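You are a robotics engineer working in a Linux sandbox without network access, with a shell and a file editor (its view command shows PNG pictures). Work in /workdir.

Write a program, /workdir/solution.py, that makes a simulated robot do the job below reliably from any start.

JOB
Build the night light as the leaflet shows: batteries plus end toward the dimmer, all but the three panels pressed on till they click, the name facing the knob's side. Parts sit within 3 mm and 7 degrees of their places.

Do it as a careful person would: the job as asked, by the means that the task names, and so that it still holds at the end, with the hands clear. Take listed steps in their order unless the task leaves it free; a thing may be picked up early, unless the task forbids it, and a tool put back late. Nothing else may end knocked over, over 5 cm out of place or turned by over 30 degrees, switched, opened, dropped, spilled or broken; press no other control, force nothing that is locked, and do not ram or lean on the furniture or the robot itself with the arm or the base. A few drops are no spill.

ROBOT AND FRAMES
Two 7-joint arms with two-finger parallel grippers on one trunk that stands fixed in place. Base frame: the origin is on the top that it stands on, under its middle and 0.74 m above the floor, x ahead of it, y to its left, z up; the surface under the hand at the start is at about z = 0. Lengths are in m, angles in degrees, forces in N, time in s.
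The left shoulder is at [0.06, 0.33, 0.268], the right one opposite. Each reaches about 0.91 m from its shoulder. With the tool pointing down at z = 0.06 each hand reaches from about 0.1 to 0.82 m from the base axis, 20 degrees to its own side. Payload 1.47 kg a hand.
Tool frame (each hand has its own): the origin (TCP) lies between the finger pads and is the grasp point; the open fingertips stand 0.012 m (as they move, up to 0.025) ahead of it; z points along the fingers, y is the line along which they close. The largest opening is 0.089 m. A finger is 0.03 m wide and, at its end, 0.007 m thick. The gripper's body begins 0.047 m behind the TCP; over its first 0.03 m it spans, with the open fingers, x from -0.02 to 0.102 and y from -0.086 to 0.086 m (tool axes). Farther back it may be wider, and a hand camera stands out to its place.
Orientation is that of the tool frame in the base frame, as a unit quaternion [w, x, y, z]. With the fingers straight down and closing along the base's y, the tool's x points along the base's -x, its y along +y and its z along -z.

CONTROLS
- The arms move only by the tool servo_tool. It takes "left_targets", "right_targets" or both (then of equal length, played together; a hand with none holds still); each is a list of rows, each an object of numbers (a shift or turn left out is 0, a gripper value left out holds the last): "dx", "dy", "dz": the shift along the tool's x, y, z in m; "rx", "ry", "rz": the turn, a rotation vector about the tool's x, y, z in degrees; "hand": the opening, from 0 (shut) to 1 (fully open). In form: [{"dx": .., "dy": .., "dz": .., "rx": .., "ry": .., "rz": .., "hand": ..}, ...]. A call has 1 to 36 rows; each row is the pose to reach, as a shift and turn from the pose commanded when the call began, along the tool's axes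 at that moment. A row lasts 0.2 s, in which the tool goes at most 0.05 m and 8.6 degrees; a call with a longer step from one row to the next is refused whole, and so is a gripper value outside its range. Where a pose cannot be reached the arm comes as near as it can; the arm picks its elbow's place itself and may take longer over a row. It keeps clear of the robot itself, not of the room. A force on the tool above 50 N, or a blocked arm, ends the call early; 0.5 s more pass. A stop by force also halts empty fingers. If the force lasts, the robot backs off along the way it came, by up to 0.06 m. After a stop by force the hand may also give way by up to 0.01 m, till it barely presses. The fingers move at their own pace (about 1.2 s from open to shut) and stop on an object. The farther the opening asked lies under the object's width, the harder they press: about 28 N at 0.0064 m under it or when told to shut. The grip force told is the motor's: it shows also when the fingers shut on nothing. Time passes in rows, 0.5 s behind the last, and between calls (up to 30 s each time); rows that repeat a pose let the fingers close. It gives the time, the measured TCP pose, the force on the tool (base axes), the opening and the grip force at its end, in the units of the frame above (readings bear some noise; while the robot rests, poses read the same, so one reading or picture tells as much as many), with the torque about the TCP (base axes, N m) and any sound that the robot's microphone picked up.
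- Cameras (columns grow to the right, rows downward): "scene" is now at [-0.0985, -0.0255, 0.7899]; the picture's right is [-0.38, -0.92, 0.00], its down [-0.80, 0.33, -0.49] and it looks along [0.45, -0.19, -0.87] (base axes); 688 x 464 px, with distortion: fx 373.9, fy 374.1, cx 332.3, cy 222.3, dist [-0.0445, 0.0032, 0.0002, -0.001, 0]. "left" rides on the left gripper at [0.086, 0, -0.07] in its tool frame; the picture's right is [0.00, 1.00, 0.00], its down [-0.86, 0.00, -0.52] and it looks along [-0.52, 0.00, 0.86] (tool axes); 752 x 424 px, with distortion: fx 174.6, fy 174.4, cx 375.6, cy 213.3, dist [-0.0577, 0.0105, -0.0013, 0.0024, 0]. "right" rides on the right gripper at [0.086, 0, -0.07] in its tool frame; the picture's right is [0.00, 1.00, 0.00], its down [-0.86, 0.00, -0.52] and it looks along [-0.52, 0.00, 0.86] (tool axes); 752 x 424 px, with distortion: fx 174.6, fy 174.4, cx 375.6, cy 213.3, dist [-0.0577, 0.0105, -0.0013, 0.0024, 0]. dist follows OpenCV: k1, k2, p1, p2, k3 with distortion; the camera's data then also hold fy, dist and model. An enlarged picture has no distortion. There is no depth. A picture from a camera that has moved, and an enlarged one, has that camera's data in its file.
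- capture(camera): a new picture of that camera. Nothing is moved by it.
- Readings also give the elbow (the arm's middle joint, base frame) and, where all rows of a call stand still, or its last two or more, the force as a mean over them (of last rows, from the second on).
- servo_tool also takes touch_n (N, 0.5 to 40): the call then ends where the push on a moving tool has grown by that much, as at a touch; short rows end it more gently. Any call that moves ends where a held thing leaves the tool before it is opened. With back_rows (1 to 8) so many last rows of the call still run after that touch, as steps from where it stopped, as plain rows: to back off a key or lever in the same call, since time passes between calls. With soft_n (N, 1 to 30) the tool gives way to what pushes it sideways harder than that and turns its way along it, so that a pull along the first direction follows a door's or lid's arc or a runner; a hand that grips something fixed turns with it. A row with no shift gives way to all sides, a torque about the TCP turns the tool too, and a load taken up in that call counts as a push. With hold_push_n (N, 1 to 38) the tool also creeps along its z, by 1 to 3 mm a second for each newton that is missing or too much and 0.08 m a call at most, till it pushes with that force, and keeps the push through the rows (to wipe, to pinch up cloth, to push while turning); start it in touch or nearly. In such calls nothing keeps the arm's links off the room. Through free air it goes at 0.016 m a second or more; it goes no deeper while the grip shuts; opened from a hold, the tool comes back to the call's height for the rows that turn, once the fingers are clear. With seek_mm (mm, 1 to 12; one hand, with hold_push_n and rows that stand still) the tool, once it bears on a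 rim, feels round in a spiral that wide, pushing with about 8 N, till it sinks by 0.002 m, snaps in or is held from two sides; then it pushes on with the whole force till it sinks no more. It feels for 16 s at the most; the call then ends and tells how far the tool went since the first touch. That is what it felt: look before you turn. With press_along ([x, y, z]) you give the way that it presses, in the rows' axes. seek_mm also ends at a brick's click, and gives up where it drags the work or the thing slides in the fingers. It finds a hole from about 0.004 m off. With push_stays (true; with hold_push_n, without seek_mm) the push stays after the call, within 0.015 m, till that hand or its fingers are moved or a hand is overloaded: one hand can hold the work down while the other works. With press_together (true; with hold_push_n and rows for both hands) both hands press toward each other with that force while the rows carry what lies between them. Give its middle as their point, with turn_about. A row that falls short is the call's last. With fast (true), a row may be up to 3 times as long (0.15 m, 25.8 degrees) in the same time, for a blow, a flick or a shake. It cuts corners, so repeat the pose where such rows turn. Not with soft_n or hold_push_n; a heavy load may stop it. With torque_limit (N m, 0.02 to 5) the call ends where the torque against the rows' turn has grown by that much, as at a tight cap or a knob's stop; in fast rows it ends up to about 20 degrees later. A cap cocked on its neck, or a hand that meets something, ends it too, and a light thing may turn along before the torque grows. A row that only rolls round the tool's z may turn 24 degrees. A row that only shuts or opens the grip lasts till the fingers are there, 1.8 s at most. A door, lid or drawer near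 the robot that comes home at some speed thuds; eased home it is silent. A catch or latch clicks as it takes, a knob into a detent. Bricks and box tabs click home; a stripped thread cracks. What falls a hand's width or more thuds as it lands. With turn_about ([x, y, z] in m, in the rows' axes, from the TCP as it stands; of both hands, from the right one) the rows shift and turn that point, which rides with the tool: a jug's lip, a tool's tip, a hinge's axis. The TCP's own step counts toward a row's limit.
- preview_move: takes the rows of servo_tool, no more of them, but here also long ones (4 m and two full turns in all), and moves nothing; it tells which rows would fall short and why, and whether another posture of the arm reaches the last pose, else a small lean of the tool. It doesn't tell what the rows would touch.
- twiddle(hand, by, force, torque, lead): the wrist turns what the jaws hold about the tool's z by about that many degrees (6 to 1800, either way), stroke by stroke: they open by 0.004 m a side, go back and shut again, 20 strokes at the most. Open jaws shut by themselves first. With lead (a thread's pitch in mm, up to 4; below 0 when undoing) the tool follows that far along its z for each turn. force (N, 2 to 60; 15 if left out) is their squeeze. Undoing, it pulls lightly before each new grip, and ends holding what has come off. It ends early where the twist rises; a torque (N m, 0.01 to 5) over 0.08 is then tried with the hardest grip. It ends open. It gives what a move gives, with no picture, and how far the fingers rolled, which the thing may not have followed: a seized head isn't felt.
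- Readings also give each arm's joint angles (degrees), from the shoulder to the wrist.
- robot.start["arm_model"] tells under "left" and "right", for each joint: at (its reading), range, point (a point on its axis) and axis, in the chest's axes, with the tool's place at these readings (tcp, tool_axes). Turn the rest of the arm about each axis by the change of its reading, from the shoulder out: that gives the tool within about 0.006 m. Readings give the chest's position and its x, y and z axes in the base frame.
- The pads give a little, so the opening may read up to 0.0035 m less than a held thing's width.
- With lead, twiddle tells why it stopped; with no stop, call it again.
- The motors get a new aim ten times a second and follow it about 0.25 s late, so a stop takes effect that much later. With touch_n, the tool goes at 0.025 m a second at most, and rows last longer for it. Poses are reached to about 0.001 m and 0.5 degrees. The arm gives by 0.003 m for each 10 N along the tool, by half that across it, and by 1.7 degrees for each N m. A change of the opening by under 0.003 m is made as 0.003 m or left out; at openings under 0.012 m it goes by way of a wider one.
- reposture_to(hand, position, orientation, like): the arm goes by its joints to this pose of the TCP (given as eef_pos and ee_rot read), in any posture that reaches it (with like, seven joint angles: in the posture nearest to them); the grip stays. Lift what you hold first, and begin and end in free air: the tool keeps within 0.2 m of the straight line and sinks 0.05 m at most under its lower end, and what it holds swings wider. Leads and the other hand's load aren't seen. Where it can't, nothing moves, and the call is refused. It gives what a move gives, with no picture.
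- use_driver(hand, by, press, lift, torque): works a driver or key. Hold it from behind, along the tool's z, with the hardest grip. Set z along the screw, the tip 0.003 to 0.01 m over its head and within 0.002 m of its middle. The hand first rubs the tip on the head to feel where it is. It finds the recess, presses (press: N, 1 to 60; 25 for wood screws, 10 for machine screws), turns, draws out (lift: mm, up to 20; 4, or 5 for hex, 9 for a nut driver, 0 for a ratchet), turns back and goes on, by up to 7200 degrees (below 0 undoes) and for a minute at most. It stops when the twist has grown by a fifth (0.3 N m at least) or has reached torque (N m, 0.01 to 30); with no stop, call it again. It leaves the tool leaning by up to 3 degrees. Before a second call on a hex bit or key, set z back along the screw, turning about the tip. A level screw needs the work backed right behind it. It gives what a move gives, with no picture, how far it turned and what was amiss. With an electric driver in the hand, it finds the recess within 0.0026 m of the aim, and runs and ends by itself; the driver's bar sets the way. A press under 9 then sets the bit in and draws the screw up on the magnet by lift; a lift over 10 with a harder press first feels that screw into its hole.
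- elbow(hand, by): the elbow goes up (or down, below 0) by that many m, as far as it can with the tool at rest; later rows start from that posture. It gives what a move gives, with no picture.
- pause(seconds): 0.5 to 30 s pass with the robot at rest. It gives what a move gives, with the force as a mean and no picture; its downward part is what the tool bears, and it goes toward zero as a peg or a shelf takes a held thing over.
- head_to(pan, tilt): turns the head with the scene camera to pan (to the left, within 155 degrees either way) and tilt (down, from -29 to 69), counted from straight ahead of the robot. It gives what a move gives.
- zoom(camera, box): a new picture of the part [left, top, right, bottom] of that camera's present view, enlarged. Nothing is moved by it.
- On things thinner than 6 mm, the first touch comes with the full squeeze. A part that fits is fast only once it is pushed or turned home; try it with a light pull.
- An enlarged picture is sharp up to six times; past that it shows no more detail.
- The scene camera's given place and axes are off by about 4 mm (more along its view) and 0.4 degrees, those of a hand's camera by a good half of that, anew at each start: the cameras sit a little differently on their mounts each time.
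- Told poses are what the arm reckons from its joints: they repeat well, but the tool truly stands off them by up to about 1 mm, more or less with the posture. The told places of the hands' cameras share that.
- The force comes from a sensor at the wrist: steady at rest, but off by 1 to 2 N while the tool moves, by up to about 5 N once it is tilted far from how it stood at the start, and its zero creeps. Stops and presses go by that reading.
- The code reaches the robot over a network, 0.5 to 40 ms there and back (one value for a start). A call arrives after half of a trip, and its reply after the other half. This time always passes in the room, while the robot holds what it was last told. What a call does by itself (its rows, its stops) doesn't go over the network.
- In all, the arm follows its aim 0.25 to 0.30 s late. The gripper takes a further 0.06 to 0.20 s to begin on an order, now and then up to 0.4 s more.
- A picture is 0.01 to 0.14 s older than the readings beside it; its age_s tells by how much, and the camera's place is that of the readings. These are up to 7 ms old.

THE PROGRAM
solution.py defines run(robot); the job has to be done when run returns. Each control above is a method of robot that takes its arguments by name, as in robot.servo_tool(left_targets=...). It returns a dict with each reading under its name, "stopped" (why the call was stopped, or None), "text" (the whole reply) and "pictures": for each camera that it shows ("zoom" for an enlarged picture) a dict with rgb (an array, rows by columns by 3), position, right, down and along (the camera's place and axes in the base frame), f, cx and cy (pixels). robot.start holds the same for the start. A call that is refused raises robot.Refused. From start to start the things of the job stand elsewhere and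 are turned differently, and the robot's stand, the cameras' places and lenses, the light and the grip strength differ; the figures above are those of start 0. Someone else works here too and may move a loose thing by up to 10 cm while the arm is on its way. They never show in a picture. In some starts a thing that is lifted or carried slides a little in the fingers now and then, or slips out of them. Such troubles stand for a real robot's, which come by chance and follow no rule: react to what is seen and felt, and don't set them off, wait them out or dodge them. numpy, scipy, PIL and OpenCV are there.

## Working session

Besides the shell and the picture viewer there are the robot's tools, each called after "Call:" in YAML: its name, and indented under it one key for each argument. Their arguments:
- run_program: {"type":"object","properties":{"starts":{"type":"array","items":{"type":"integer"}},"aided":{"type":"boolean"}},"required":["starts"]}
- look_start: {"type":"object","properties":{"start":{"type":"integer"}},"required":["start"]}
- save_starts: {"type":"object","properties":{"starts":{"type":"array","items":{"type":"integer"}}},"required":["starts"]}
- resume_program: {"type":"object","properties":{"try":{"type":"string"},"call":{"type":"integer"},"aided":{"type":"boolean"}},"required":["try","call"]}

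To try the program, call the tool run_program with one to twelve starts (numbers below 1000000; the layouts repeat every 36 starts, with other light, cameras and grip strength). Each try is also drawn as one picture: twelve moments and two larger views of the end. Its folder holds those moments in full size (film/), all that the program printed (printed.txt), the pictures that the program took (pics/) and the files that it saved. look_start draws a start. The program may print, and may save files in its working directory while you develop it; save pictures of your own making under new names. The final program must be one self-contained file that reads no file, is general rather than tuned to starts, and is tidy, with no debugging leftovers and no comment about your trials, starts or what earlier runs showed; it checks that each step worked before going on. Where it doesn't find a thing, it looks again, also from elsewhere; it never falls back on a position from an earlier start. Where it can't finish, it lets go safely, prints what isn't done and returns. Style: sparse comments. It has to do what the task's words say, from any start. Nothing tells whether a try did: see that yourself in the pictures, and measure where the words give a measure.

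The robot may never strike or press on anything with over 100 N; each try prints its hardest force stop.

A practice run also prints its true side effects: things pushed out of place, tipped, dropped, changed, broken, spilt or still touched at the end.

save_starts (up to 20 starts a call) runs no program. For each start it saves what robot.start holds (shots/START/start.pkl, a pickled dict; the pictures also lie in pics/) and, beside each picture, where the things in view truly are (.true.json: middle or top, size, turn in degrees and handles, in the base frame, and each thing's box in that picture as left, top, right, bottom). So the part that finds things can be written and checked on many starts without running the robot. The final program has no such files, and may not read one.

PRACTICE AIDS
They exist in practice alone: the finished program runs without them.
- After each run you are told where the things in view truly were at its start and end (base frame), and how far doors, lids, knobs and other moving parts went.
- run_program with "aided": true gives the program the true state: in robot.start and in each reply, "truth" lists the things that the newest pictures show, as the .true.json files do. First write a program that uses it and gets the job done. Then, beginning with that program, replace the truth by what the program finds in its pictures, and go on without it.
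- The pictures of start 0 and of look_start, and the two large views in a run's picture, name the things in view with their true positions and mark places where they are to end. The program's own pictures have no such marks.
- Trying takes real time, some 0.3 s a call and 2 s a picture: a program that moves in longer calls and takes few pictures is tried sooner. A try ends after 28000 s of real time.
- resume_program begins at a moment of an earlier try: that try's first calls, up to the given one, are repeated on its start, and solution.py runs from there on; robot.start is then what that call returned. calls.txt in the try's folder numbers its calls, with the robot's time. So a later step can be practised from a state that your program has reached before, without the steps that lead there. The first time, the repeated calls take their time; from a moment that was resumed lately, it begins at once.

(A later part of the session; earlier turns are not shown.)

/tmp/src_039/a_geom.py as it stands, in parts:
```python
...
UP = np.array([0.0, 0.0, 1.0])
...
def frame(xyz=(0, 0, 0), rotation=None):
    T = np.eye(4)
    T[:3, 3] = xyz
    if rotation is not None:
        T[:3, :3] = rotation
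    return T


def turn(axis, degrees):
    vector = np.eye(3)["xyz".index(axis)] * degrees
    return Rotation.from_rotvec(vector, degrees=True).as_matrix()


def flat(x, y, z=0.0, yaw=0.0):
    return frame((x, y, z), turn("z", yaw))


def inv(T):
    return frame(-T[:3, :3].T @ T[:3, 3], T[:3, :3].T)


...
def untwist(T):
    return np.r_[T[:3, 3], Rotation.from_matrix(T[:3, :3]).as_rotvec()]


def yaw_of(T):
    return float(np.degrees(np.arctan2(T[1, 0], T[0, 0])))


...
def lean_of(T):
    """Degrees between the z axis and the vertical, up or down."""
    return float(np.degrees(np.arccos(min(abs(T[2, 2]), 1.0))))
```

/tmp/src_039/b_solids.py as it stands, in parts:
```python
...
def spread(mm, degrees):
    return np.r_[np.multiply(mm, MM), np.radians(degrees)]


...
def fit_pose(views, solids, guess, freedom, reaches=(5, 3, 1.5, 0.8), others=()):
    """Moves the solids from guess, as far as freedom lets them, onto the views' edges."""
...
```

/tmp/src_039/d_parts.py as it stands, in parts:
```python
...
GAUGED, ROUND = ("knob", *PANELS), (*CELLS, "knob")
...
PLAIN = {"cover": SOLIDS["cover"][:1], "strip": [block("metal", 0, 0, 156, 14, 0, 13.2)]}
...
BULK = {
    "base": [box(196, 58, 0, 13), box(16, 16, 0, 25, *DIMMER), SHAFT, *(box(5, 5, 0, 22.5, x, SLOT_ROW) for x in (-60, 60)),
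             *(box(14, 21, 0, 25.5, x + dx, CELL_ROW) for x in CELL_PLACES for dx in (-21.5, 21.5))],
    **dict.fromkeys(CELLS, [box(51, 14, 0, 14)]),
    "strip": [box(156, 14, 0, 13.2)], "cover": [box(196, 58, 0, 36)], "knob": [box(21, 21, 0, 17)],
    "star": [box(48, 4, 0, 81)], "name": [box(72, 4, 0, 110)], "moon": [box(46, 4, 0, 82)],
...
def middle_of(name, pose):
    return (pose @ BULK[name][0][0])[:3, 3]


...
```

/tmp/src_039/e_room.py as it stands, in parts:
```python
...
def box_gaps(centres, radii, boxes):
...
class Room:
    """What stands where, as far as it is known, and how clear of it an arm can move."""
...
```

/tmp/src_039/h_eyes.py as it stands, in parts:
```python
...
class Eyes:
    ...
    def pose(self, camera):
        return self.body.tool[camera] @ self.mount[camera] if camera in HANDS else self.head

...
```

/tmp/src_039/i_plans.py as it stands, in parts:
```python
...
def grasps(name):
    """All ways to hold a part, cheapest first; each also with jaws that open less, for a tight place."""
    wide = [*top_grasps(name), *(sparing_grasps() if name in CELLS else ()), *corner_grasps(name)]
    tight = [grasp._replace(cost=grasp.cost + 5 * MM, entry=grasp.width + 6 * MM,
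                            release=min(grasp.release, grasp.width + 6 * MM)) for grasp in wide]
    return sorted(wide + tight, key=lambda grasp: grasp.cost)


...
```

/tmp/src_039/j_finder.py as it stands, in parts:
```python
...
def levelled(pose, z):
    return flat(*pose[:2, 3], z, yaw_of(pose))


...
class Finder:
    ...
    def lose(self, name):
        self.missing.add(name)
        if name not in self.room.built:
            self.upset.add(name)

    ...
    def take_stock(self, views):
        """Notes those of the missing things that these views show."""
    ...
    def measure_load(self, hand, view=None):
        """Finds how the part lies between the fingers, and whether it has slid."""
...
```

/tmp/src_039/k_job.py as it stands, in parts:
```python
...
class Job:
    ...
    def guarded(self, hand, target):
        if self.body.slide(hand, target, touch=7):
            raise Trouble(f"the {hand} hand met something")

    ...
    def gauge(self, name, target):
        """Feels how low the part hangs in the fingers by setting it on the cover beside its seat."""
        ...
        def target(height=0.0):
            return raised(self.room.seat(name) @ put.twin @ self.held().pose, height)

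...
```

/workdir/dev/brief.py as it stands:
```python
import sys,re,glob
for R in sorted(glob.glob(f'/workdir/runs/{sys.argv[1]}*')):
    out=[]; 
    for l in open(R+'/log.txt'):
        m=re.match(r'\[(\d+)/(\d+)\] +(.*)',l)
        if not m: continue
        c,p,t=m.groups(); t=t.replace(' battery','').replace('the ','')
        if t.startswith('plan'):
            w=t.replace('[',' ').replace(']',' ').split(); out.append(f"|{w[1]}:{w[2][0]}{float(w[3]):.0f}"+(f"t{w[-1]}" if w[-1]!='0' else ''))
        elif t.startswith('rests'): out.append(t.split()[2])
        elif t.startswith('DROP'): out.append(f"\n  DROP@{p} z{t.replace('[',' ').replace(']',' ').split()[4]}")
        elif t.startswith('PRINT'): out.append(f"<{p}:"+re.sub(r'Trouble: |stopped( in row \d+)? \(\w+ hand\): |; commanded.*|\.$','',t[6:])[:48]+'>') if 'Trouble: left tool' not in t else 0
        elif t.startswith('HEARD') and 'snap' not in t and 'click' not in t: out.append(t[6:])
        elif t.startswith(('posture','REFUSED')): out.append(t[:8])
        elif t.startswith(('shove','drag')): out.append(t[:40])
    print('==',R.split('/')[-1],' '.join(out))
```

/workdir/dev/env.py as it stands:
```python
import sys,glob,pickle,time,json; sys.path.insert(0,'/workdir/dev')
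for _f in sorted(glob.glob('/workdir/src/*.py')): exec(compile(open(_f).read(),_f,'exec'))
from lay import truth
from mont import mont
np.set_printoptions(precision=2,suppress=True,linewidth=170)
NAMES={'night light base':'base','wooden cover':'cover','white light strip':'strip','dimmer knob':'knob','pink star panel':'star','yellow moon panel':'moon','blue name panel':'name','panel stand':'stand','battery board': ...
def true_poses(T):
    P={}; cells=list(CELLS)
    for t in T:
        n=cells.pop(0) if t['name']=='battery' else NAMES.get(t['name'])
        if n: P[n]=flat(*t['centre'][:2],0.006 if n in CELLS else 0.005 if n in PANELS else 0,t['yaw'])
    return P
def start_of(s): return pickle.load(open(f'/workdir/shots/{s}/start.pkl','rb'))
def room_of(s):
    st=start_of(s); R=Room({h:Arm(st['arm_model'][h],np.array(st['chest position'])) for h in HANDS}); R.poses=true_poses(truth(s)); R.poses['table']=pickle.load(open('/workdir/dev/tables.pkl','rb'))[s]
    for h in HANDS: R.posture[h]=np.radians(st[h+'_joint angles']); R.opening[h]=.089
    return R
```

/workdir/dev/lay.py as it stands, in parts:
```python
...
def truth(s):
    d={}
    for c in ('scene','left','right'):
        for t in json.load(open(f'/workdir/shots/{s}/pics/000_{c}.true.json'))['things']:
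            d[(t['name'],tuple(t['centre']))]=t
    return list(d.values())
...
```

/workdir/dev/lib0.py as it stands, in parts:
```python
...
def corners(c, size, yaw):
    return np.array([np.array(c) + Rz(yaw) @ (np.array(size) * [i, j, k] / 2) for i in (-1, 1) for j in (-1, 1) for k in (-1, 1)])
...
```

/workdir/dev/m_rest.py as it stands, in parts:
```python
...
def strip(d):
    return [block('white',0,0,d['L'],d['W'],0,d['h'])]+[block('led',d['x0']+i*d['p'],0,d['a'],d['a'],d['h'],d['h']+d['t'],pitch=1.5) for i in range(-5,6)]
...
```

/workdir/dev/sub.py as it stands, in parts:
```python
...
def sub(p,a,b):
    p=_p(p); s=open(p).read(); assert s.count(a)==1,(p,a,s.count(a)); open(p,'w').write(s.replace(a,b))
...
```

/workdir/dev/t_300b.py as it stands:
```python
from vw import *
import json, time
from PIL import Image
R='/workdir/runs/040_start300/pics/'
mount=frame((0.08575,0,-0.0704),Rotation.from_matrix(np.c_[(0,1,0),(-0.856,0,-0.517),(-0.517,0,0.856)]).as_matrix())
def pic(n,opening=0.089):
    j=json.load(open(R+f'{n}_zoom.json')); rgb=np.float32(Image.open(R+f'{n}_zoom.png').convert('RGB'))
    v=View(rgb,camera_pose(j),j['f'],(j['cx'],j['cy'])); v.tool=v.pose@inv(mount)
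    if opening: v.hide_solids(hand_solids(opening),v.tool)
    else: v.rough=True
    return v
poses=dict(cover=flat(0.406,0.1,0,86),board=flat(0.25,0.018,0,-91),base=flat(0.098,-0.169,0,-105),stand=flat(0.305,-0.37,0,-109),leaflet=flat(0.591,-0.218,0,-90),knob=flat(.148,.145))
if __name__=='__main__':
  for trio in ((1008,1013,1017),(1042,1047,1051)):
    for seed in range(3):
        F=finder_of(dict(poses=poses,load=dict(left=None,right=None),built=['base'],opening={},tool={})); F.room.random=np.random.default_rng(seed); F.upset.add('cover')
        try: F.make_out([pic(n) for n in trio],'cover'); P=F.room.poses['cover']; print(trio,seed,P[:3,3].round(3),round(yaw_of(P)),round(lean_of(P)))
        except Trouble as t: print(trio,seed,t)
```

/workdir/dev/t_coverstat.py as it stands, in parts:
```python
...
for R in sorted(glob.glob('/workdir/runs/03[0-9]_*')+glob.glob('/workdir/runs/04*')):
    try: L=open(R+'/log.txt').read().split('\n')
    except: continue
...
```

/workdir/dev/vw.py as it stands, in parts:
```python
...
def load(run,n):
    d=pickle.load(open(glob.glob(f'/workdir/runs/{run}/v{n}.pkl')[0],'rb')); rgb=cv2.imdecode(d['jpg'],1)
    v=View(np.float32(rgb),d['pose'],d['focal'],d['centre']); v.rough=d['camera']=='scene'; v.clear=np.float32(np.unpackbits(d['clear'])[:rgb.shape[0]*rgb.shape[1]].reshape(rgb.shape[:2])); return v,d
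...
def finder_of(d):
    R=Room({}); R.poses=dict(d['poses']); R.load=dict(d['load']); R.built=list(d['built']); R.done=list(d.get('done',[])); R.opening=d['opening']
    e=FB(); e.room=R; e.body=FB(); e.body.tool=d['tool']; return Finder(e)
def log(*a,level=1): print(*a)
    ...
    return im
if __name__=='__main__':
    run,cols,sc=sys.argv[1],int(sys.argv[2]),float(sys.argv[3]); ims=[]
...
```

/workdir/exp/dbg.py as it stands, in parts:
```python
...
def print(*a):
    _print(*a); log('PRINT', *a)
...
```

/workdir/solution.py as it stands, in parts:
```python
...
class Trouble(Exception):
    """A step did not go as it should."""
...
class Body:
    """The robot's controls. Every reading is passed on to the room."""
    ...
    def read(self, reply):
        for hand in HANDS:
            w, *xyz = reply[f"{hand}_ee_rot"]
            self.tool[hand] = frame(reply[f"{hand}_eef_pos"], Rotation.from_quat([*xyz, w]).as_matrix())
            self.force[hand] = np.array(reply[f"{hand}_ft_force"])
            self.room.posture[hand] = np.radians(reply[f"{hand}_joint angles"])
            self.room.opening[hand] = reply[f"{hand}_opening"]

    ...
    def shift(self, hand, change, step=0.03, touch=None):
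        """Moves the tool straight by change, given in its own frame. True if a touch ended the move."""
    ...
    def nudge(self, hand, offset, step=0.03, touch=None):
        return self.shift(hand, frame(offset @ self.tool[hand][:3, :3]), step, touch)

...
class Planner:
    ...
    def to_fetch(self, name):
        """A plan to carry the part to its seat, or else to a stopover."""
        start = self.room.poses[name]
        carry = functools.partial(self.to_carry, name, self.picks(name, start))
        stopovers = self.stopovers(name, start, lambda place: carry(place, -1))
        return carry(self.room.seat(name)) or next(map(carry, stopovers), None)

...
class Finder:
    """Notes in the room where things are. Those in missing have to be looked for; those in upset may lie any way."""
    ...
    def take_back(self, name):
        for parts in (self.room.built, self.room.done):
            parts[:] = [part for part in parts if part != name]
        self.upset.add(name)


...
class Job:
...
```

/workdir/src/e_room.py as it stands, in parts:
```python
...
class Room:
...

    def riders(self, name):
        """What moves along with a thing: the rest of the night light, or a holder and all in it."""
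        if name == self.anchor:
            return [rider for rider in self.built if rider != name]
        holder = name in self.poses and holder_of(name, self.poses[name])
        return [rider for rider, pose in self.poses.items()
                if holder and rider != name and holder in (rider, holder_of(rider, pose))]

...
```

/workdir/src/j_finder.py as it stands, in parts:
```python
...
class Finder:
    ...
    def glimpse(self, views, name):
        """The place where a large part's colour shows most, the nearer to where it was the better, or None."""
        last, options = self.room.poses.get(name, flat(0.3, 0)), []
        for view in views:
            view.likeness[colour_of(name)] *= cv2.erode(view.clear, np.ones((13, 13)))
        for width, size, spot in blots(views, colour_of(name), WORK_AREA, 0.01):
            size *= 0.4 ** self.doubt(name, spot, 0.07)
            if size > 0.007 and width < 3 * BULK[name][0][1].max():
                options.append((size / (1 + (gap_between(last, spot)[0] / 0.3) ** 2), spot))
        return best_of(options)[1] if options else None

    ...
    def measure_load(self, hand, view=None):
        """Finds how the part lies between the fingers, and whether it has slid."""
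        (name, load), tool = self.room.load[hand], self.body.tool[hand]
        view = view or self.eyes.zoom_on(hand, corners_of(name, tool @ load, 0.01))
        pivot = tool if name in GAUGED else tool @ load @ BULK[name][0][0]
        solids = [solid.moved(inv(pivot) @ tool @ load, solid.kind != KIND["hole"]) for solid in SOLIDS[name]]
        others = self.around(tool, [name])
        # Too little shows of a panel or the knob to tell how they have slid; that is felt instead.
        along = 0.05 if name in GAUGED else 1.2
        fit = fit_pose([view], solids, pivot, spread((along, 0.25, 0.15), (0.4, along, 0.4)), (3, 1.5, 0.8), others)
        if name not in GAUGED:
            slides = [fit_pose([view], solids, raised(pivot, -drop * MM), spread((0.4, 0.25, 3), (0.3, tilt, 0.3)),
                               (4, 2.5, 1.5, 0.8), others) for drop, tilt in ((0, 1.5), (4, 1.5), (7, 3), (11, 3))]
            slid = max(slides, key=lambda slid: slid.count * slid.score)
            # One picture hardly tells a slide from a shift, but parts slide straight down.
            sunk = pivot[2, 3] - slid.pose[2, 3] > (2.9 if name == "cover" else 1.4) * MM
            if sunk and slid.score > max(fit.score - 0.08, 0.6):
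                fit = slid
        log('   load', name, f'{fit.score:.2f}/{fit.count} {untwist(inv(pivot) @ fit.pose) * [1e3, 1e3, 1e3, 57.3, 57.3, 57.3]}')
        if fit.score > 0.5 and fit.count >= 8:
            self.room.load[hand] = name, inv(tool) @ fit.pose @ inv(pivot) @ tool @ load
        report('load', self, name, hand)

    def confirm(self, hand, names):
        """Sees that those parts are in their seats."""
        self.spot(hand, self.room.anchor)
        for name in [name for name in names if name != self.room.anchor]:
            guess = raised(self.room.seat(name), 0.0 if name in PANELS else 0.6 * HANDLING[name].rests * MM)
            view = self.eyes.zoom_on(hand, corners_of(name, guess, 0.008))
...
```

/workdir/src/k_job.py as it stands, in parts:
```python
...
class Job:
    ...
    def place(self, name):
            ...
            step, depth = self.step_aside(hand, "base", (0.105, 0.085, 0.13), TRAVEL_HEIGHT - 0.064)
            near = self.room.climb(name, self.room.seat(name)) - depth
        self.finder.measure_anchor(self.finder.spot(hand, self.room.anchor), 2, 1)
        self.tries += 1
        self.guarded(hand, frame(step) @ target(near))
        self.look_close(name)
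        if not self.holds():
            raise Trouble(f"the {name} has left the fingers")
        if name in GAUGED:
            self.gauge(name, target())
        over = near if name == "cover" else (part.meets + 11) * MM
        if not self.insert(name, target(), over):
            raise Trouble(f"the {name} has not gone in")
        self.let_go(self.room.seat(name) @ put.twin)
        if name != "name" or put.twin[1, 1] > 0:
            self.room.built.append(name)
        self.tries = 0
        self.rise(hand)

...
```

View /workdir/pics/m.png

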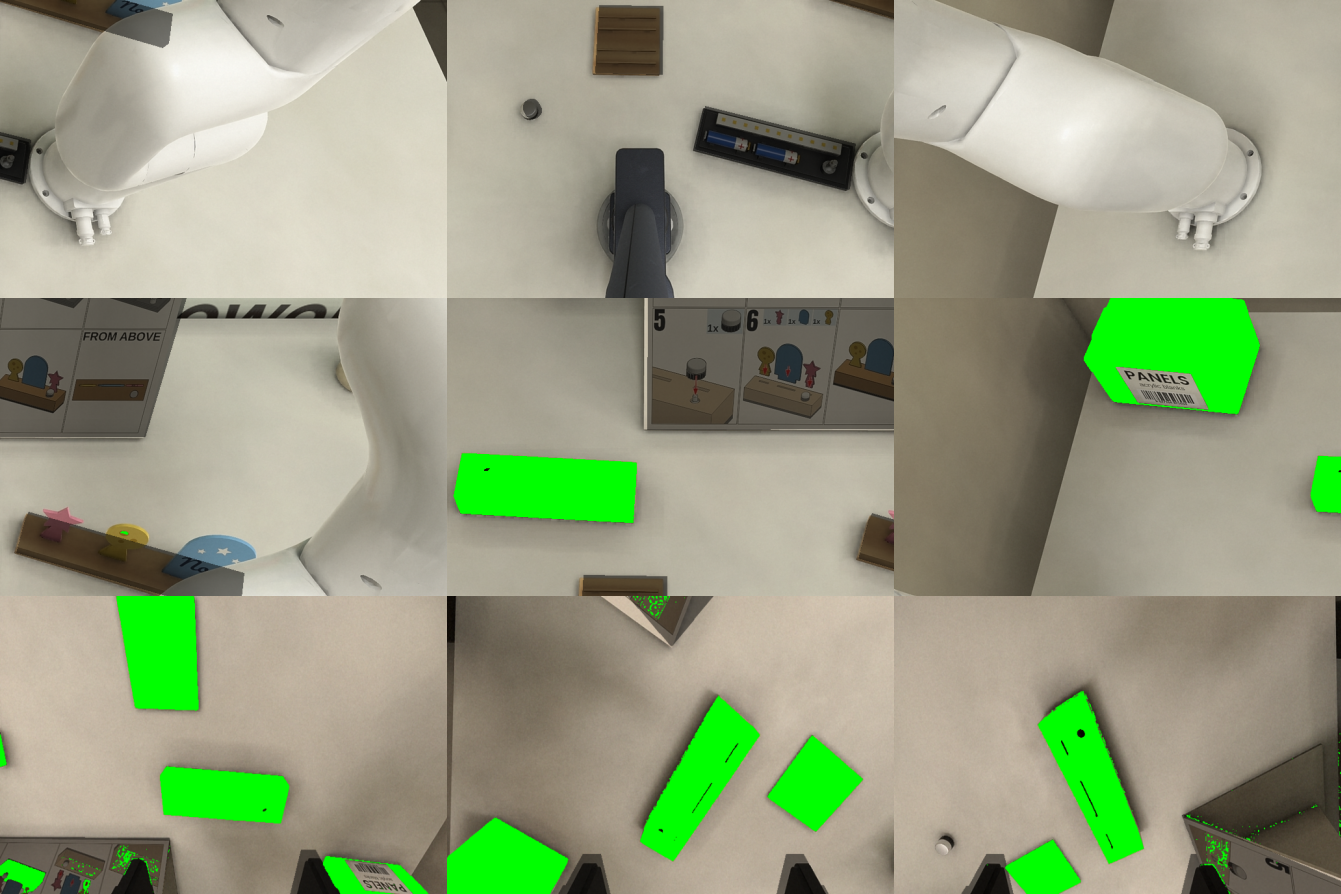

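```bash
cd /workdir && cp -r src /tmp/src_040 && cat dev/sub.py && cat > dev/e15.py <<'E'
from sub import *
sub('j_finder', '''            if sunk and slid.score > max(fit.score - 0.08, 0.6):
                fit = slid
''', '''            if sunk and slid.score > max(fit.score - 0.08, 0.6):
                fit = slid
        if name in PLAIN and fit.score < 0.85:
            # A long part may also have swung round between the pads.
            swings = [fit_pose([view], solids, tool @ frame(rotation=turn("y", degrees)) @ inv(tool) @ pivot,
                               spread((3, 0.25, 3), (0.3, 4, 0.3)), (6, 4, 2.5, 1.5, 0.8), others)
                      for degrees in range(-21, 22, 7) if degrees]
            swung = max(swings, key=lambda swung: swung.count * swung.score)
            log('   swung', f'{fit.score:.2f}/{fit.count} {swung.score:.2f}/{swung.count} {untwist(inv(pivot) @ swung.pose) * [1e3, 1e3, 1e3, 57.3, 57.3, 57.3]}')
            if swung.count * swung.score > 1.4 * fit.count * fit.score and swung.score > 0.7:
                fit = swung
''')
sub('j_finder', '''            if size > 0.007 and width < 3 * BULK[name][0][1].max():
''', '''            if size > 0.007 and width < 3 * BULK[name][0][1].max() and not self.room.is_cornered(spot):
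''')
sub('e_room', '''    def riders(self, name):
''', '''    def is_cornered(self, pose):
        """Whether that place is behind a wall or among what stands in the table's far corners."""
        table = [(self.poses["table"] @ place, half) for place, half in BULK["table"]]
        return box_gaps(pose[None, None, :3, 3], 0.0, table)[0] <= 0

    def riders(self, name):
''')
sub('k_job', '''        if name in GAUGED:
            self.gauge(name, target())
''', '''        if name in GAUGED:
            self.gauge(name, target())
        elif step.any():
            self.guarded(hand, frame(step) @ target(near))
''')
E
cd dev && PYTHONPATH=.:$PYTHONPATH python3 e15.py && cat > t_swing.py <<'E'
from vw import *
import re,os
from multiprocessing import Pool
C=[]
for R in sorted(glob.glob('/workdir/runs/03[3489]_*')+glob.glob('/workdir/runs/037_*')):
    if not os.path.exists(R+'/log.txt'): continue
    for l in open(R+'/log.txt'):
        m=re.match(r'\[\d+/(\d+)\] +load (cover|strip) (\d\.\d+)/(\d+)',l)
        if m and float(m[3])<0.9 and os.path.exists(R+f'/v{m[1]}.pkl'): C.append((R.split('/')[-1],m[1],m[2],m[3]))
def one(c):
    v,d=load(c[0],c[1]); L=[]; env.log=lambda *a,**k:L.append(' '.join(map(str,a)))
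    F=finder_of(d); hand=[h for h,l in d['load'].items() if l][0]; t=time.time(); F.measure_load(hand,v)
    P=d['tool'][hand]@F.room.load[hand][1]
    T=[t for t in d['truth'] if NAMES.get(t['name'])==c[2]]
    e=(middle_of(c[2],P)-T[0]['centre'])@levelled(P,0)[:3,:3]*1e3 if T else ''
    return f"{c} {' | '.join(l.strip() for l in L)} tilt {lean_of(P):.0f}/{T[0].get('tilt') if T else ''} {e} {time.time()-t:.1f}s" if len(L)>1 else None
if __name__=='__main__':
    np.set_printoptions(precision=1)
    R=Pool(2).map(one,C); print(len(C))
    for r in R:
        if r: print(re.sub(' +',' ',r).replace("'",''))
E
OMP_NUM_THREADS=1 PYTHONPATH=.:$PYTHONPATH python3 t_swing.py
```

```text
import glob
def _p(p): return '/workdir/'+p if '/' in p else glob.glob(f'/workdir/src/{p}*.py')[0]
def sub(p,a,b):
    p=_p(p); s=open(p).read(); assert s.count(a)==1,(p,a,s.count(a)); open(p,'w').write(s.replace(a,b))
def between(p,a,b,new):
    p=_p(p); s=open(p).read(); i=s.index(a); j=s.index(b,i+1) if b else len(s); open(p,'w').write(s[:i]+new+s[j:])
31
(033_start114, 35, cover, 0.80) swung 0.79/106 0.80/107 [-0. 0.2 0.6 0.1 -0. 0. ] | load cover 0.79/106 [-0. 0.1 0.4 0. -0. -0. ] tilt 0/0 [ 0.5 0.4 -1.5] 0.5s
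(033_start116, 40, cover, 0.78) swung 0.79/70 0.75/67 [ 0.1 -0.1 -3.5 -0. 1.1 0.1] | load cover 0.79/70 [ 0.1 -0.1 -3.6 0. 1.2 0.1] tilt 1/1 [-0.4 -0.2 -1.3] 0.4s
(034_start119, 45, cover, 0.82) swung 0.82/66 0.92/66 [-0. 0.2 0.6 0. 0.1 0. ] | load cover 0.82/66 [-0. 0.1 0. 0.1 -0.3 0. ] tilt 0/0 [ 0.2 -0.6 -2.7] 0.4s
(034_start120, 37, cover, 0.63) swung 0.73/74 0.75/76 [-0.1 -0.3 -0.2 -0. -0.3 -0.2] | load cover 0.73/74 [-0.2 -0.3 -0.1 -0.1 -0.2 -0.2] tilt 0/0 [ 0.8 -0.9 -0.9] 0.4s
(037_start10, 41, cover, 0.81) swung 0.80/126 0.87/137 [ 0.5 -0.1 -0.8 -0.2 -0.2 -0.1] | load cover 0.80/126 [ 0.4 0.2 -0.3 -0.1 -0.5 0.1] tilt 1/0 [ 0.8 0.6 -1.1] 0.2s
(037_start10, 43, cover, 0.64) swung 0.64/96 0.94/133 [-0.6 -0.9 -1.9 -0. 2.9 0.1] | load cover 0.94/133 [-0.6 -0.9 -1.9 -0. 2.9 0.1] tilt 3/3 [ 1.1 -0.2 -1.6] 0.6s
(038_start29, 36, cover, 0.84) swung 0.84/107 0.95/122 [ 0.3 -0.1 -1.1 0. 0.8 -0. ] | load cover 0.84/107 [ 0.3 0.2 -0.3 -0. 0.3 0.2] tilt 0/0 [0.5 0.2 0.1] 0.4s
(039_start127, 40, cover, 0.80) swung 0.82/58 0.86/75 [ 0.2 -0.1 -1.3 -0. -0. 0.2] | load cover 0.82/58 [ 0.4 0.1 -0.1 -0. -0.9 0.3] tilt 1/0 [ 0.6 -0.1 0. ] 0.2s
(039_start128, 38, cover, 0.64) swung 0.60/44 0.76/69 [ 0.3 0. -1.6 0. 0.1 -0.2] | load cover 0.76/69 [ 0.3 0. -1.6 0. 0.1 -0.2] tilt 0/0 [ 0.2 0. -1.3] 0.2s
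(039_start128, 40, cover, 0.69) swung 0.69/42 0.85/66 [-0.6 -0.2 -1.5 0.1 1.4 -0.3] | load cover 0.85/66 [-0.6 -0.2 -1.5 0.1 1.4 -0.3] tilt 1/2 [ 1.2 0.1 -1.1] 0.4s
(039_start129, 33, cover, 0.75) swung 0.82/119 0.90/130 [-0.5 -0.1 -1. -0. -0.4 0. ] | load cover 0.82/119 [-0.5 -0. -0.6 0.1 -0.5 0.1] tilt 0/0 [ 0.7 0. -0.8] 0.5s
(039_start207, 35, cover, 0.78) swung 0.79/70 0.79/69 [ 0.1 0. -5.1 -0. -3.8 -0.1] | load cover 0.79/70 [ 0.1 -0. -5.7 0. -4.2 -0.1] tilt 4/4 [-1.3 0.2 -2.3] 0.4s
```

```bash
cd /workdir/dev && cat > t_300e.py <<'E'
from t_300b import *
np.set_printoptions(precision=1)
for n in (407,423,572,584,676):
  for off in (-35.5,-65.5)[:1+(n>500)]:
    v=pic(n,0.058)
    g=[g for g in grasps('cover') if abs(g.pose[0,3]*1e3-off)<1 and round(lean_of(g.pose))==15 and (v.tool@inv(g.pose))[2,2]>.99][0]
    P={k:p for k,p in poses.items() if k!='cover'}; P['base']=flat(.124,-.172,0,-88)
    F=finder_of(dict(poses=P,load=dict(left=None,right=('cover',inv(g.pose))),built=['base'],opening={},tool=dict(right=v.tool)))
    F.measure_load('right',v); Q=v.tool@F.room.load['right'][1]; print(n,off,'pitch',round(np.degrees(np.arcsin(Q[2,0])),1),Q[:3,3]*1e3)
V=[pic(n,0) for n in range(1060,1066)]
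T=pickle.load(open('tables.pkl','rb'))[12]; print(T[:3,3]*1e3,yaw_of(T))
F=finder_of(dict(poses=dict(poses,table=T),load=dict(left=None,right=None),built=['base'],opening={},tool={})); F.mistakes.append(('cover',poses['cover'])); F.lose('cover')
F.take_stock(V); print(F.missing,F.room.poses['cover'][:3,3]*1e3)
for n in (1070,1108):
    F.lose('cover'); F.take_stock([pic(n)]); print(n,F.missing,F.room.poses['cover'][:3,3]*1e3)
# carton and candle of all layouts against the corner boxes
TT=pickle.load(open('tables.pkl','rb'))
for s in range(36):
    R=Room({}); R.poses['table']=TT[s]
    print(s,[(t['name'][-6:],bool(R.is_cornered(flat(*t['centre'][:2])))) for t in truth(s) if ('carton' in t['name'])!=R.is_cornered(flat(*t['centre'][:2])) and 'candle' not in t['name']],end='; ')
E
OMP_NUM_THREADS=1 PYTHONPATH=.:$PYTHONPATH python3 t_300e.py
```

```text
   load cover 0.89/132 [ 0.  -1.5 -0.7 -0.1 -0.8 -0.3]
407 -35.5 pitch 0.5 [ 303.2 -142.2  135.6]
   swung 0.63/98 0.82/126 [ 0.2 -1.2 -1.4 -0.1 -0.6 -0.1]
   load cover 0.82/126 [ 0.2 -1.2 -1.4 -0.1 -0.6 -0.1]
423 -35.5 pitch -0.6 [ 252.7 -170.    63.3]
   swung 0.08/12 0.95/142 [-1.1 -0.9 -8.9  0.2 14.6  0. ]
   load cover 0.95/142 [-1.1 -0.9 -8.9  0.2 14.6  0. ]
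572 -35.5 pitch -14.1 [ 123.1 -165.3  129.5]
   swung 0.01/1 0.58/86 [ -4.2  -0.6 -15.9  -0.4  14.7  -0. ]
   load cover 0.01/1 [-0.   0.   0.  -0.  -0.3  0.1]
572 -65.5 pitch 0.5 [ 124.8 -200.8  138.1]
   swung 0.07/11 0.96/91 [-1.1 -0.6 -8.6  0.4 14.7  0.3]
   load cover 0.96/91 [-1.1 -0.6 -8.6  0.4 14.7  0.3]
584 -35.5 pitch -14.3 [ 253.9 -160.9   56.5]
   swung 0.02/3 0.42/37 [ -4.    0.  -15.4   0.   14.7   0. ]
   load cover 0.02/3 [-0.  -0.  -0.   0.   0.1  0. ]
584 -65.5 pitch 0.3 [ 255.4 -196.5   64.7]
   swung 0.08/13 0.94/144 [ -1.2  -1.  -11.3   0.3  13.6  -0. ]
   load cover 0.94/144 [ -1.2  -1.  -11.3   0.3  13.6  -0. ]
676 -35.5 pitch -13.0 [ 124.2 -165.8  126.8]
   swung 0.01/1 0.55/85 [ -4.3  -0.7 -17.8  -0.3  13.7  -0.1]
   load cover 0.01/1 [ 0.   0.   0.  -0.  -0.4  0.1]
676 -65.5 pitch 0.6 [ 126.2 -201.1  137.9]
[ 290. -180.    0.] 0.0
set() [412.  107.4   0. ]
1070 set() [435.4 178.6   0. ]
1108 set() [436.4 179.9   0. ]
0 []; 1 []; 2 []; 3 []; 4 []; 5 []; 6 []; 7 []; 8 []; 9 []; 10 []; 11 []; 12 []; 13 []; 14 []; 15 []; 16 []; 17 []; 18 []; 19 []; 20 []; 21 []; 22 []; 23 []; 24 []; 25 []; 26 []; 27 []; 28 []; 29 []; 30 []; 31 []; 32 []; 33 []; 34 []; 35 []; 
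```

```bash
cd /workdir && ls exp && head -30 exp/mode_*.py | head -70 && cat dev/build.py
```

```text
c1.py
c2.py
common.py
dbg.py
drop.py
e1.py
e2.py
e3.py
e4.py
e5.py
e6.py
mode_all.py
mode_collect.py
mode_collect2.py
mode_over.py
mode_panels.py
mode_roll.py
prev.py
probe.py
quiet.py
==> exp/mode_all.py <==
arm_drops([n for n in ORDER if RNG.random() < 0.6], 0.6)

==> exp/mode_collect.py <==
ORDER = ("cover", "knob", *PANELS)
def build(self):
    self.survey()
    if not self.fit_in('cover'): return
    for name in ("knob", *PANELS):
        arm_drops([name])
        for k in range(4):
            try: self.advance(name)
            except Trouble as t:
                log('PRINT', t); self.recover()
                if not DBG['drops']: break
        for h in HANDS: self.park(h)
        self.finder.missing.discard(name)
        self.eyes.overview(); n0 = DBG['pics']
        T = [t for t in self.body.call('capture', camera='scene')['truth'] if NAMES.get(t['name']) == name]
        if T:
            mid = np.r_[T[0]['centre'][:2], 0.02] + np.r_[RNG.normal(size=2) * 0.01, 0]
            try: V = self.look_round(mid)
            except Trouble as t: log('PRINT', t); V = []
            log('CASE', name, n0, DBG['pics'], len(V), mid.round(4).tolist(), T[0])
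Job.build = build

==> exp/mode_collect2.py <==
def look_wide(self, middle):
    views = []
    for side in (0, 120, 240):
        hands = sorted(HANDS, key=lambda hand: hand != (self.column and self.column.hand))
        tools = [pointing_down(middle + turn("z", yaw) @ (-back, 0, 0.17), yaw) for back in (0.05, 0.14) for yaw in (side, side + 35, side - 35)]
        column = next(filter(None, (self.room.column(hand, tool, 0, FULL_OPENING) for hand in hands for tool in tools)), None)
        if column:
            self.go(column); self.body.grip(column.hand, FULL_OPENING)
            views.append(self.eyes.zoom_on(column.hand, middle + np.vstack([np.eye(3), -np.eye(3)]) * (0.19, 0.19, 0.06)))
    return views
def build(self):
    self.survey(); self.search({'base'}); R = self.room
    for name in ("strip", "cover"):
        try:
            self.pick(name); hand = self.hand
            for k in range(200):
                a, b = self.origin[:3, 3], R.poses['base'][:3, 3]
                p = a + (b - a) * RNG.choice([0, 0, .5, 1]) + RNG.normal(size=3) * .02; p[2] = RNG.uniform(.15, .17)
                tool = pointing_down(p, RNG.uniform(0, 360)) @ frame(rotation=turn('x', RNG.choice([-1, 1]) * RNG.uniform(55, 85)))
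                q = R.arms[hand].postures(tool)
                if not len(q): continue
                q = q[np.argsort(awkwardness(q))[:3]]; g = R.gaps_aloft(hand, q) if k > 400 else R.clearance(hand, q, R.opening[hand], R.load[hand], floor=.05)
                if g.max() > .01 and awkwardness(q)[g.argmax()] < 3:
                    up = R.posture_near(hand, raised(tool, .06), q[g.argmax()])
                    if up is not None and R.way(hand, up): break
            self.body.travel(hand, up); self.body.nudge(hand, -.06 * UP)
            self.body.grip(hand, self.grasp.width + .02); self.body.shift(hand, frame((0, 0, .0)), step=.01)
            self.body.call('servo_tool', **{f'{hand}_targets': [dict(dz=-.07), dict(dz=-.07)]}, fast=True)
        except Trouble as t: log('PRINT', t)
        R.load = dict.fromkeys(HANDS); R.poses.pop(name, None)

==> exp/mode_over.py <==
RNG = np.random.default_rng()
ORDER = ("strip", "cover")
def overturn(self, name):
    R = self.room
    self.search({'base'}); self.pick(name); hand = self.hand
    for k in range(300):
        a, b = self.origin[:3, 3], R.poses['base'][:3, 3]
        p = a + (b - a) * RNG.choice([0, 0, .4]) + RNG.normal(size=3) * .02; p[2] = RNG.uniform(.15, .17)
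        tool = pointing_down(p, RNG.uniform(0, 360)) @ frame(rotation=turn('x', RNG.choice([-1, 1]) * RNG.uniform(55, 85)))
        q = R.arms[hand].postures(tool)
        if not len(q): continue
import sys,glob
files=sorted(glob.glob('/workdir/src/*.py'))+sys.argv[1:]
open('/workdir/solution.py','w').write(''.join(open(f).read() for f in files))
```

```bash
cd /workdir && cat > exp/mode_swing.py <<'E'
RNG = np.random.default_rng()
ORDER = ("strip", "cover")
SW = dict(todo={'strip': 1, 'cover': 1}, angle=0, blind=False, back=1)
_grip, _pick, _measure_load, _press = Body.grip, Job.pick, Finder.measure_load, Job.press
def grip(self, hand, opening):
    if opening == 0 and SW['angle'] and SW['armed']:
        SW['armed'] = False
        self.shift(hand, frame(rotation=turn('y', SW['angle'])))
    _grip(self, hand, opening)
def pick(self, name):
    SW['angle'] = 0
    if SW['todo'].get(name):
        plan = self.planner.to_fetch(name)
        if plan and plan.grasp.final:
            up = (self.room.poses[name] @ plan.grasp.pose @ frame(rotation=turn('y', 10)))[2, 0] > (self.room.poses[name] @ plan.grasp.pose)[2, 0]
            level = lean_of(plan.grasp.pose @ frame(rotation=turn('x', 180))) < 5
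            SW['angle'] = (1 if up else -1) * RNG.uniform(9, 15) * (RNG.choice([-1, 1]) if level and name == 'cover' else 1); SW['armed'] = True
    try: _pick(self, name)
    finally: SW['armed'] = False
    if SW['angle'] and any(self.room.load.values()):
        SW['todo'][name] = 0; SW['blind'] = RNG.random() < 0.6
        self.body.nudge(self.hand, 0.02 * UP)
        self.body.shift(self.hand, frame(rotation=turn('y', -SW['angle'])))
        self.room.load[self.hand] = name, inv(self.grasp.pose)
        log('PRINT SWING', name, round(SW['angle']), SW['blind'])
def measure_load(self, hand, view=None):
    if view is None and SW['blind']:
        SW['blind'] = False; return
    _measure_load(self, hand, view)
def press(self, name):
    if name == 'cover' and SW['back']:
        SW['back'] = 0; self.finder.take_back(name); raise Trouble('forced askew')
    _press(self, name)
Body.grip, Job.pick, Finder.measure_load, Job.press = grip, pick, measure_load, press
E
grep -n "def lean_of" -A3 src/a_geom.py; python3 dev/build.py exp/dbg.py exp/quiet.py exp/mode_swing.py && python3 -c "import ast;ast.parse(open('solution.py').read())"
```

```text
82:def lean_of(T):
83-    """Degrees between the z axis and the vertical, up or down."""
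84-    return float(np.degrees(np.arccos(min(abs(T[2, 2]), 1.0))))
```

Call:
run_program:
  starts: [300,22,24,5,19]
  aided: true

```text
start 300: the program ran to its end; ended at 1293 s after 967 calls; force stops 0; side effects: none; picture: runs/041_start300/film.png
truly, at the start (base frame, m): night light base middle [0.124, -0.172, 0.026], turned -88.0 degrees; yellow moon panel middle [0.311, -0.351, 0.046], turned -109.0 degrees; blue name panel middle [0.28, -0.441, 0.06], turned -109.0 degrees; pink star panel middle [0.336, -0.281, 0.046], turned -109.0 degrees; battery middle [0.226, 0.019, 0.013], turned -91.0 degrees; battery middle [0.276, 0.018, 0.013], turned -91.0 degrees; white light strip middle [0.431, 0.153, 0.007], turned 72.0 degrees; wooden cover middle [0.303, -0.143, 0.018], turned -169.0 degrees; dimmer knob middle [0.148, 0.145, 0.009], turned 163.0 degrees; panel stand middle [0.305, -0.37, 0.009], turned -109.0 degrees; leaflet middle [0.591, -0.218, 0.133], turned -90.0 degrees; battery board middle [0.25, 0.018, 0.005], turned -91.0 degrees; pillar candle middle [0.6, -0.75, 0.055], turned -83.0 degrees
truly, at the end (base frame, m): night light base middle [0.122, -0.17, 0.026], turned -88.0 degrees; yellow moon panel middle [0.311, -0.351, 0.046], turned -109.0 degrees; blue name panel middle [0.28, -0.441, 0.06], turned -109.0 degrees; pink star panel middle [0.336, -0.281, 0.046], turned -109.0 degrees; battery middle [0.226, 0.019, 0.013], turned -91.0 degrees; battery middle [0.276, 0.018, 0.013], turned -91.0 degrees; white light strip middle [0.135, -0.17, 0.024], turned 92.0 degrees; wooden cover middle [0.122, -0.17, 0.027], turned -88.0 degrees; dimmer knob middle [0.148, 0.145, 0.009], turned 163.0 degrees
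Not done: cover.

start 22: the program ran to its end; ended at 1148 s after 864 calls; force stops 0; side effects: none; picture: runs/041_start22/film.png
truly, at the start (base frame, m): night light base middle [0.257, -0.136, 0.026], turned 125.0 degrees; yellow moon panel middle [0.411, -0.255, 0.046], turned -95.0 degrees; blue name panel middle [0.403, -0.349, 0.06], turned -95.0 degrees; pink star panel middle [0.417, -0.18, 0.046], turned -95.0 degrees; battery middle [0.197, 0.038, 0.013], turned -60.0 degrees; battery middle [0.24, 0.063, 0.013], turned -60.0 degrees; white light strip middle [0.36, 0.069, 0.007], turned -68.0 degrees; wooden cover middle [0.213, -0.415, 0.018], turned 39.0 degrees; dimmer knob middle [0.258, 0.266, 0.009], turned -65.0 degrees; panel stand middle [0.409, -0.274, 0.009], turned -95.0 degrees; leaflet middle [0.599, -0.142, 0.133], turned -97.0 degrees; battery board middle [0.217, 0.05, 0.005], turned -60.0 degrees
truly, at the end (base frame, m): night light base middle [0.256, -0.136, 0.026], turned 125.0 degrees; yellow moon panel middle [0.411, -0.255, 0.046], turned -95.0 degrees; blue name panel middle [0.403, -0.349, 0.06], turned -95.0 degrees; pink star panel middle [0.417, -0.18, 0.046], turned -95.0 degrees; battery middle [0.197, 0.038, 0.013], turned -60.0 degrees; battery middle [0.24, 0.063, 0.013], turned -60.0 degrees; white light strip middle [0.246, -0.143, 0.024], turned -55.0 degrees; wooden cover middle [0.256, -0.136, 0.027], turned 125.0 degrees; dimmer knob middle [0.258, 0.266, 0.009], turned -65.0 degrees
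Not done: cover.

start 24: the program ran to its end; ended at 1012 s after 785 calls; force stops 0; side effects: none; picture: runs/041_start24/film.png
truly, at the start (base frame, m): night light base middle [0.265, -0.146, 0.026], turned 104.0 degrees; yellow moon panel middle [0.438, -0.426, 0.046], turned -108.0 degrees; blue name panel middle [0.409, -0.517, 0.06], turned -108.0 degrees; pink star panel middle [0.461, -0.355, 0.046], turned -108.0 degrees; battery middle [0.25, 0.022, 0.013], turned -95.0 degrees; battery middle [0.3, 0.018, 0.013], turned -95.0 degrees; white light strip middle [0.399, -0.075, 0.007], turned 78.0 degrees; wooden cover middle [0.19, -0.393, 0.018], turned -82.0 degrees; dimmer knob middle [0.372, 0.035, 0.009], turned 131.0 degrees; panel stand middle [0.432, -0.445, 0.009], turned -108.0 degrees; leaflet middle [0.625, -0.275, 0.133], turned -88.0 degrees; battery board middle [0.274, 0.02, 0.005], turned -95.0 degrees; pillar candle middle [0.65, -0.75, 0.055], turned -83.0 degrees
truly, at the end (base frame, m): night light base middle [0.264, -0.146, 0.026], turned 104.0 degrees; yellow moon panel middle [0.438, -0.426, 0.046], turned -108.0 degrees; blue name panel middle [0.409, -0.517, 0.06], turned -108.0 degrees; pink star panel middle [0.461, -0.355, 0.046], turned -108.0 degrees; battery middle [0.25, 0.022, 0.013], turned -95.0 degrees; battery middle [0.3, 0.018, 0.013], turned -95.0 degrees; white light strip middle [0.252, -0.149, 0.024], turned 104.0 degrees; wooden cover middle [0.264, -0.146, 0.027], turned 104.0 degrees; dimmer knob middle [0.372, 0.035, 0.009], turned 131.0 degrees
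Not done: cover.

start 5: the program ran to its end; ended at 598 s after 479 calls; force stops 0; side effects: none; picture: runs/041_start5/film.png
truly, at the start (base frame, m): night light base middle [0.348, 0.013, 0.026], turned 145.0 degrees; yellow moon panel middle [0.389, -0.204, 0.046], turned -90.0 degrees; blue name panel middle [0.389, -0.299, 0.06], turned -90.0 degrees; pink star panel middle [0.39, -0.129, 0.046], turned -90.0 degrees; battery middle [0.112, 0.132, 0.013], turned -84.0 degrees; battery middle [0.161, 0.137, 0.013], turned -84.0 degrees; white light strip middle [0.362, 0.196, 0.007], turned 156.0 degrees; wooden cover middle [0.144, -0.121, 0.018], turned -93.0 degrees; dimmer knob middle [0.137, 0.054, 0.009], turned 80.0 degrees; panel stand middle [0.389, -0.224, 0.009], turned -90.0 degrees; leaflet middle [0.58, -0.024, 0.133], turned -93.0 degrees; battery board middle [0.135, 0.134, 0.005], turned -84.0 degrees
truly, at the end (base frame, m): night light base middle [0.344, 0.015, 0.026], turned 145.0 degrees; yellow moon panel middle [0.389, -0.032, 0.073], turned 145.0 degrees; blue name panel middle [0.34, 0.007, 0.087], turned 145.0 degrees; pink star panel middle [0.284, 0.041, 0.073], turned 145.0 degrees; battery middle [0.112, 0.132, 0.013], turned -84.0 degrees; battery middle [0.161, 0.137, 0.013], turned -84.0 degrees; white light strip middle [0.337, 0.004, 0.024], turned 145.0 degrees; wooden cover middle [0.344, 0.015, 0.026], turned 145.0 degrees; dimmer knob middle [0.137, 0.054, 0.009], turned 80.0 degrees
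The night light is built.

start 19: the program ran to its end; ended at 1279 s after 986 calls; force stops 0; side effects: none; picture: runs/041_start19/film.png
truly, at the start (base frame, m): night light base middle [0.378, 0.093, 0.026], turned -92.0 degrees; yellow moon panel middle [0.351, -0.235, 0.046], turned -104.0 degrees; blue name panel middle [0.328, -0.327, 0.06], turned -104.0 degrees; pink star panel middle [0.37, -0.163, 0.046], turned -104.0 degrees; battery middle [0.118, 0.143, 0.013], turned -93.0 degrees; battery middle [0.168, 0.14, 0.013], turned -93.0 degrees; white light strip middle [0.202, 0.459, 0.007], turned 158.0 degrees; wooden cover middle [0.219, -0.047, 0.018], turned -97.0 degrees; dimmer knob middle [0.244, 0.252, 0.009], turned 164.0 degrees; leaflet middle [0.548, 0.064, 0.133], turned -93.0 degrees; stock carton middle [0.65, 0.59, 0.04], turned -97.0 degrees; panel stand middle [0.346, -0.255, 0.009], turned -104.0 degrees
truly, at the end (base frame, m): night light base middle [0.378, 0.091, 0.026], turned -92.0 degrees; yellow moon panel middle [0.351, -0.235, 0.046], turned -104.0 degrees; blue name panel middle [0.328, -0.327, 0.06], turned -104.0 degrees; pink star panel middle [0.37, -0.163, 0.046], turned -104.0 degrees; battery middle [0.118, 0.143, 0.013], turned -93.0 degrees; battery middle [0.168, 0.14, 0.013], turned -93.0 degrees; white light strip middle [0.391, 0.091, 0.024], turned -91.0 degrees; wooden cover middle [0.379, 0.091, 0.027], turned -92.0 degrees; dimmer knob middle [0.244, 0.252, 0.009], turned 164.0 degrees
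Not done: cover.
```

```bash
cd /workdir; python3 dev/brief.py 041 | cut -c1-1500
```

```text
== 041_start19 |strip:l12 <13:SWING strip 12 False> 0.8 0.2 |cover:l19 <20:SWING cover -9 True> 7.9 8.0 7.8 8.1 8.0 8.2 8.0 8.0 8.0 7.9 7.9 <22:cover has not gone in> -0.1 <25:forced askew> |cover:l19 <30:held thing left tool> <33:EXC .py", line 2247, in advance> <33:'base'> <36:EXC .py", line 2247, in advance> <36:'base'> <53:base is not found> <70:base is not found> <86:base is not found> <101:base is not found> <115:base is not found> <132:base is not found> <149:base is not found> <165:base is not found> <180:base is not found> <194:base is not found> <194:Not done: cover>
== 041_start22 |strip:l19 <12:strip is not seen well from near> |strip:l19 <14:strip lies differently> |strip:l19 <16:SWING strip 14 True> 0.9 -0.1 |cover:r10t15 <22:SWING cover 13 True> 0.4 <24:forced askew> <27:EXC .py", line 2247, in advance> <27:'base'> <30:EXC .py", line 2247, in advance> <30:'base'> <47:base is not found> <64:base is not found> <80:base is not found> <95:base is not found> <109:base is not found> <126:base is not found> <143:base is not found> <159:base is not found> <174:base is not found> <188:base is not found> <188:Not done: cover>
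== 041_start24 |strip:l19 <11:SWING strip 10 False> 1.1 0.1 |cover:r9t15 <18:SWING cover 9 False> -0.1 <21:forced askew> <24:EXC .py", line 2247, in advance> <24:'base'> <27:EXC .py", line 2247, in advance> <27:'base'> <43:base is not found> <59:base is not found> <74:base is not found> <88:base is not found> <101:base is not found> <117:base is not found> <133:base is not found> <148:base is not found> <162:base is not found> <175:base is not found> <175:Not done: cover>
== 041_start300 |strip:l15 <11:strip is not seen well from near> |strip:l16 <13:SWING strip 13 False> 5.8 5.9 5.5 5.5 4.9 4.8 4.1 -0.6 <18:strip is not in its seat> |strip:l11 0.4 -0.3 |cover:r2t15 <30:SWING cover 12 False> 5.5 6.2 4.0 -0.0 <33:forced askew> <36:EXC .py", line 2247, in advance> <36:'base'> <39:EXC .py", line 2247, in advance> <39:'base'> <55:base is not found> <71:base is not found> <86:base is not found> <100:base is not found> <113:base is not found> <129:base is not found> <145:base is not found> <160:base is not found> <174:base is not found> <187:base is not found> <187:Not done: cover>
== 041_start5 |strip:r19 <11:SWING strip 10 True> 1.0 -0.1 |cover:l17 <17:SWING cover 11 True> 12.1 -1.9 <19:forced askew> |cover:l19 0.2 0.0 |star:l20 0.3 0.1 |moon:l19 0.2 0.2 |name:r16 0.3 -0.3 <50:star is not in its seat> |star:s0 14.4 <59:The night light is built>
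```

```bash
cd /workdir && grep -A14 "forced askew" runs/041_start24/log.txt | cut -c1-200; echo; grep -B3 -A16 "EXC" runs/041_start19/log.txt | head -50 | cut -c1-200
```

```text
[150/21] PRINT Trouble: forced askew.
[162/24]    recognise cover 16 ['1.79/z7/t3', '1.78/z43/t3', '1.77/z7/t3', '1.77/z43/t3', '1.53/z8/t7']
[162/24]    right way [(339, 478), (0, 0), (0, 0), (31, 475)]
[162/24] PRINT EXC .py", line 2247, in advance
    self.examine(name)
    ~~~~~~~~~~~~^^^^^^
  File "solution.py", line 2036, in examine
    self.finder.make_out(views, name)
    ~~~~~~~~~~~~~~~~~~~~^^^^^^^^^^^^^
  File "solution.py", line 1774, in make_out
    beside = self.recognise(views, anchor, [self.room.poses[anchor]])
  File "solution.py", line 1684, in recognise
    pose = levelled(fit.pose, start[2, 3]) if firm else settled(name, fit.pose)
                                                        ~~~~~~~^^^^^^^^^^^^^^^^
  File "solution.py", line 1567, in settled

[293/30] PRINT Trouble: stopped in row 4 (left hand): the held thing left the tool; the commanded pose is now the measured one.
[307/33]    recognise cover 16 ['1.60/z8/t1', '1.60/z44/t1']
[307/33]    right way [(0, 0), (52, 495), (478, 488), (0, 0)]
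[307/33] PRINT EXC .py", line 2247, in advance
    self.examine(name)
    ~~~~~~~~~~~~^^^^^^
  File "solution.py", line 2036, in examine
    self.finder.make_out(views, name)
    ~~~~~~~~~~~~~~~~~~~~^^^^^^^^^^^^^
  File "solution.py", line 1774, in make_out
    beside = self.recognise(views, anchor, [self.room.poses[anchor]])
  File "solution.py", line 1684, in recognise
    pose = levelled(fit.pose, start[2, 3]) if firm else settled(name, fit.pose)
                                                        ~~~~~~~^^^^^^^^^^^^^^^^
  File "solution.py", line 1567, in settled
    for rest in itertools.chain(STANDING[name], *RESTS[name]):
                                                 ~~~~~^^^^^^
KeyError: 'base'

[307/33] PRINT Trouble: 'base'.
[319/36]    recognise cover 16 ['1.66/z44/t1', '1.65/z8/t1', '1.65/z44/t1', '1.64/z8/t1']
[319/36]    right way [(0, 0), (60, 496), (341, 490), (0, 0)]
[319/36] PRINT EXC .py", line 2247, in advance
    self.examine(name)
    ~~~~~~~~~~~~^^^^^^
  File "solution.py", line 2036, in examine
    self.finder.make_out(views, name)
    ~~~~~~~~~~~~~~~~~~~~^^^^^^^^^^^^^
  File "solution.py", line 1774, in make_out
    beside = self.recognise(views, anchor, [self.room.poses[anchor]])
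  File "solution.py", line 1684, in recognise
    pose = levelled(fit.pose, start[2, 3]) if firm else settled(name, fit.pose)
                                                        ~~~~~~~^^^^^^^^^^^^^^^^
  File "solution.py", line 1567, in settled
    for rest in itertools.chain(STANDING[name], *RESTS[name]):
                                                 ~~~~~^^^^^^
KeyError: 'base'

[319/36] PRINT Trouble: 'base'.
```

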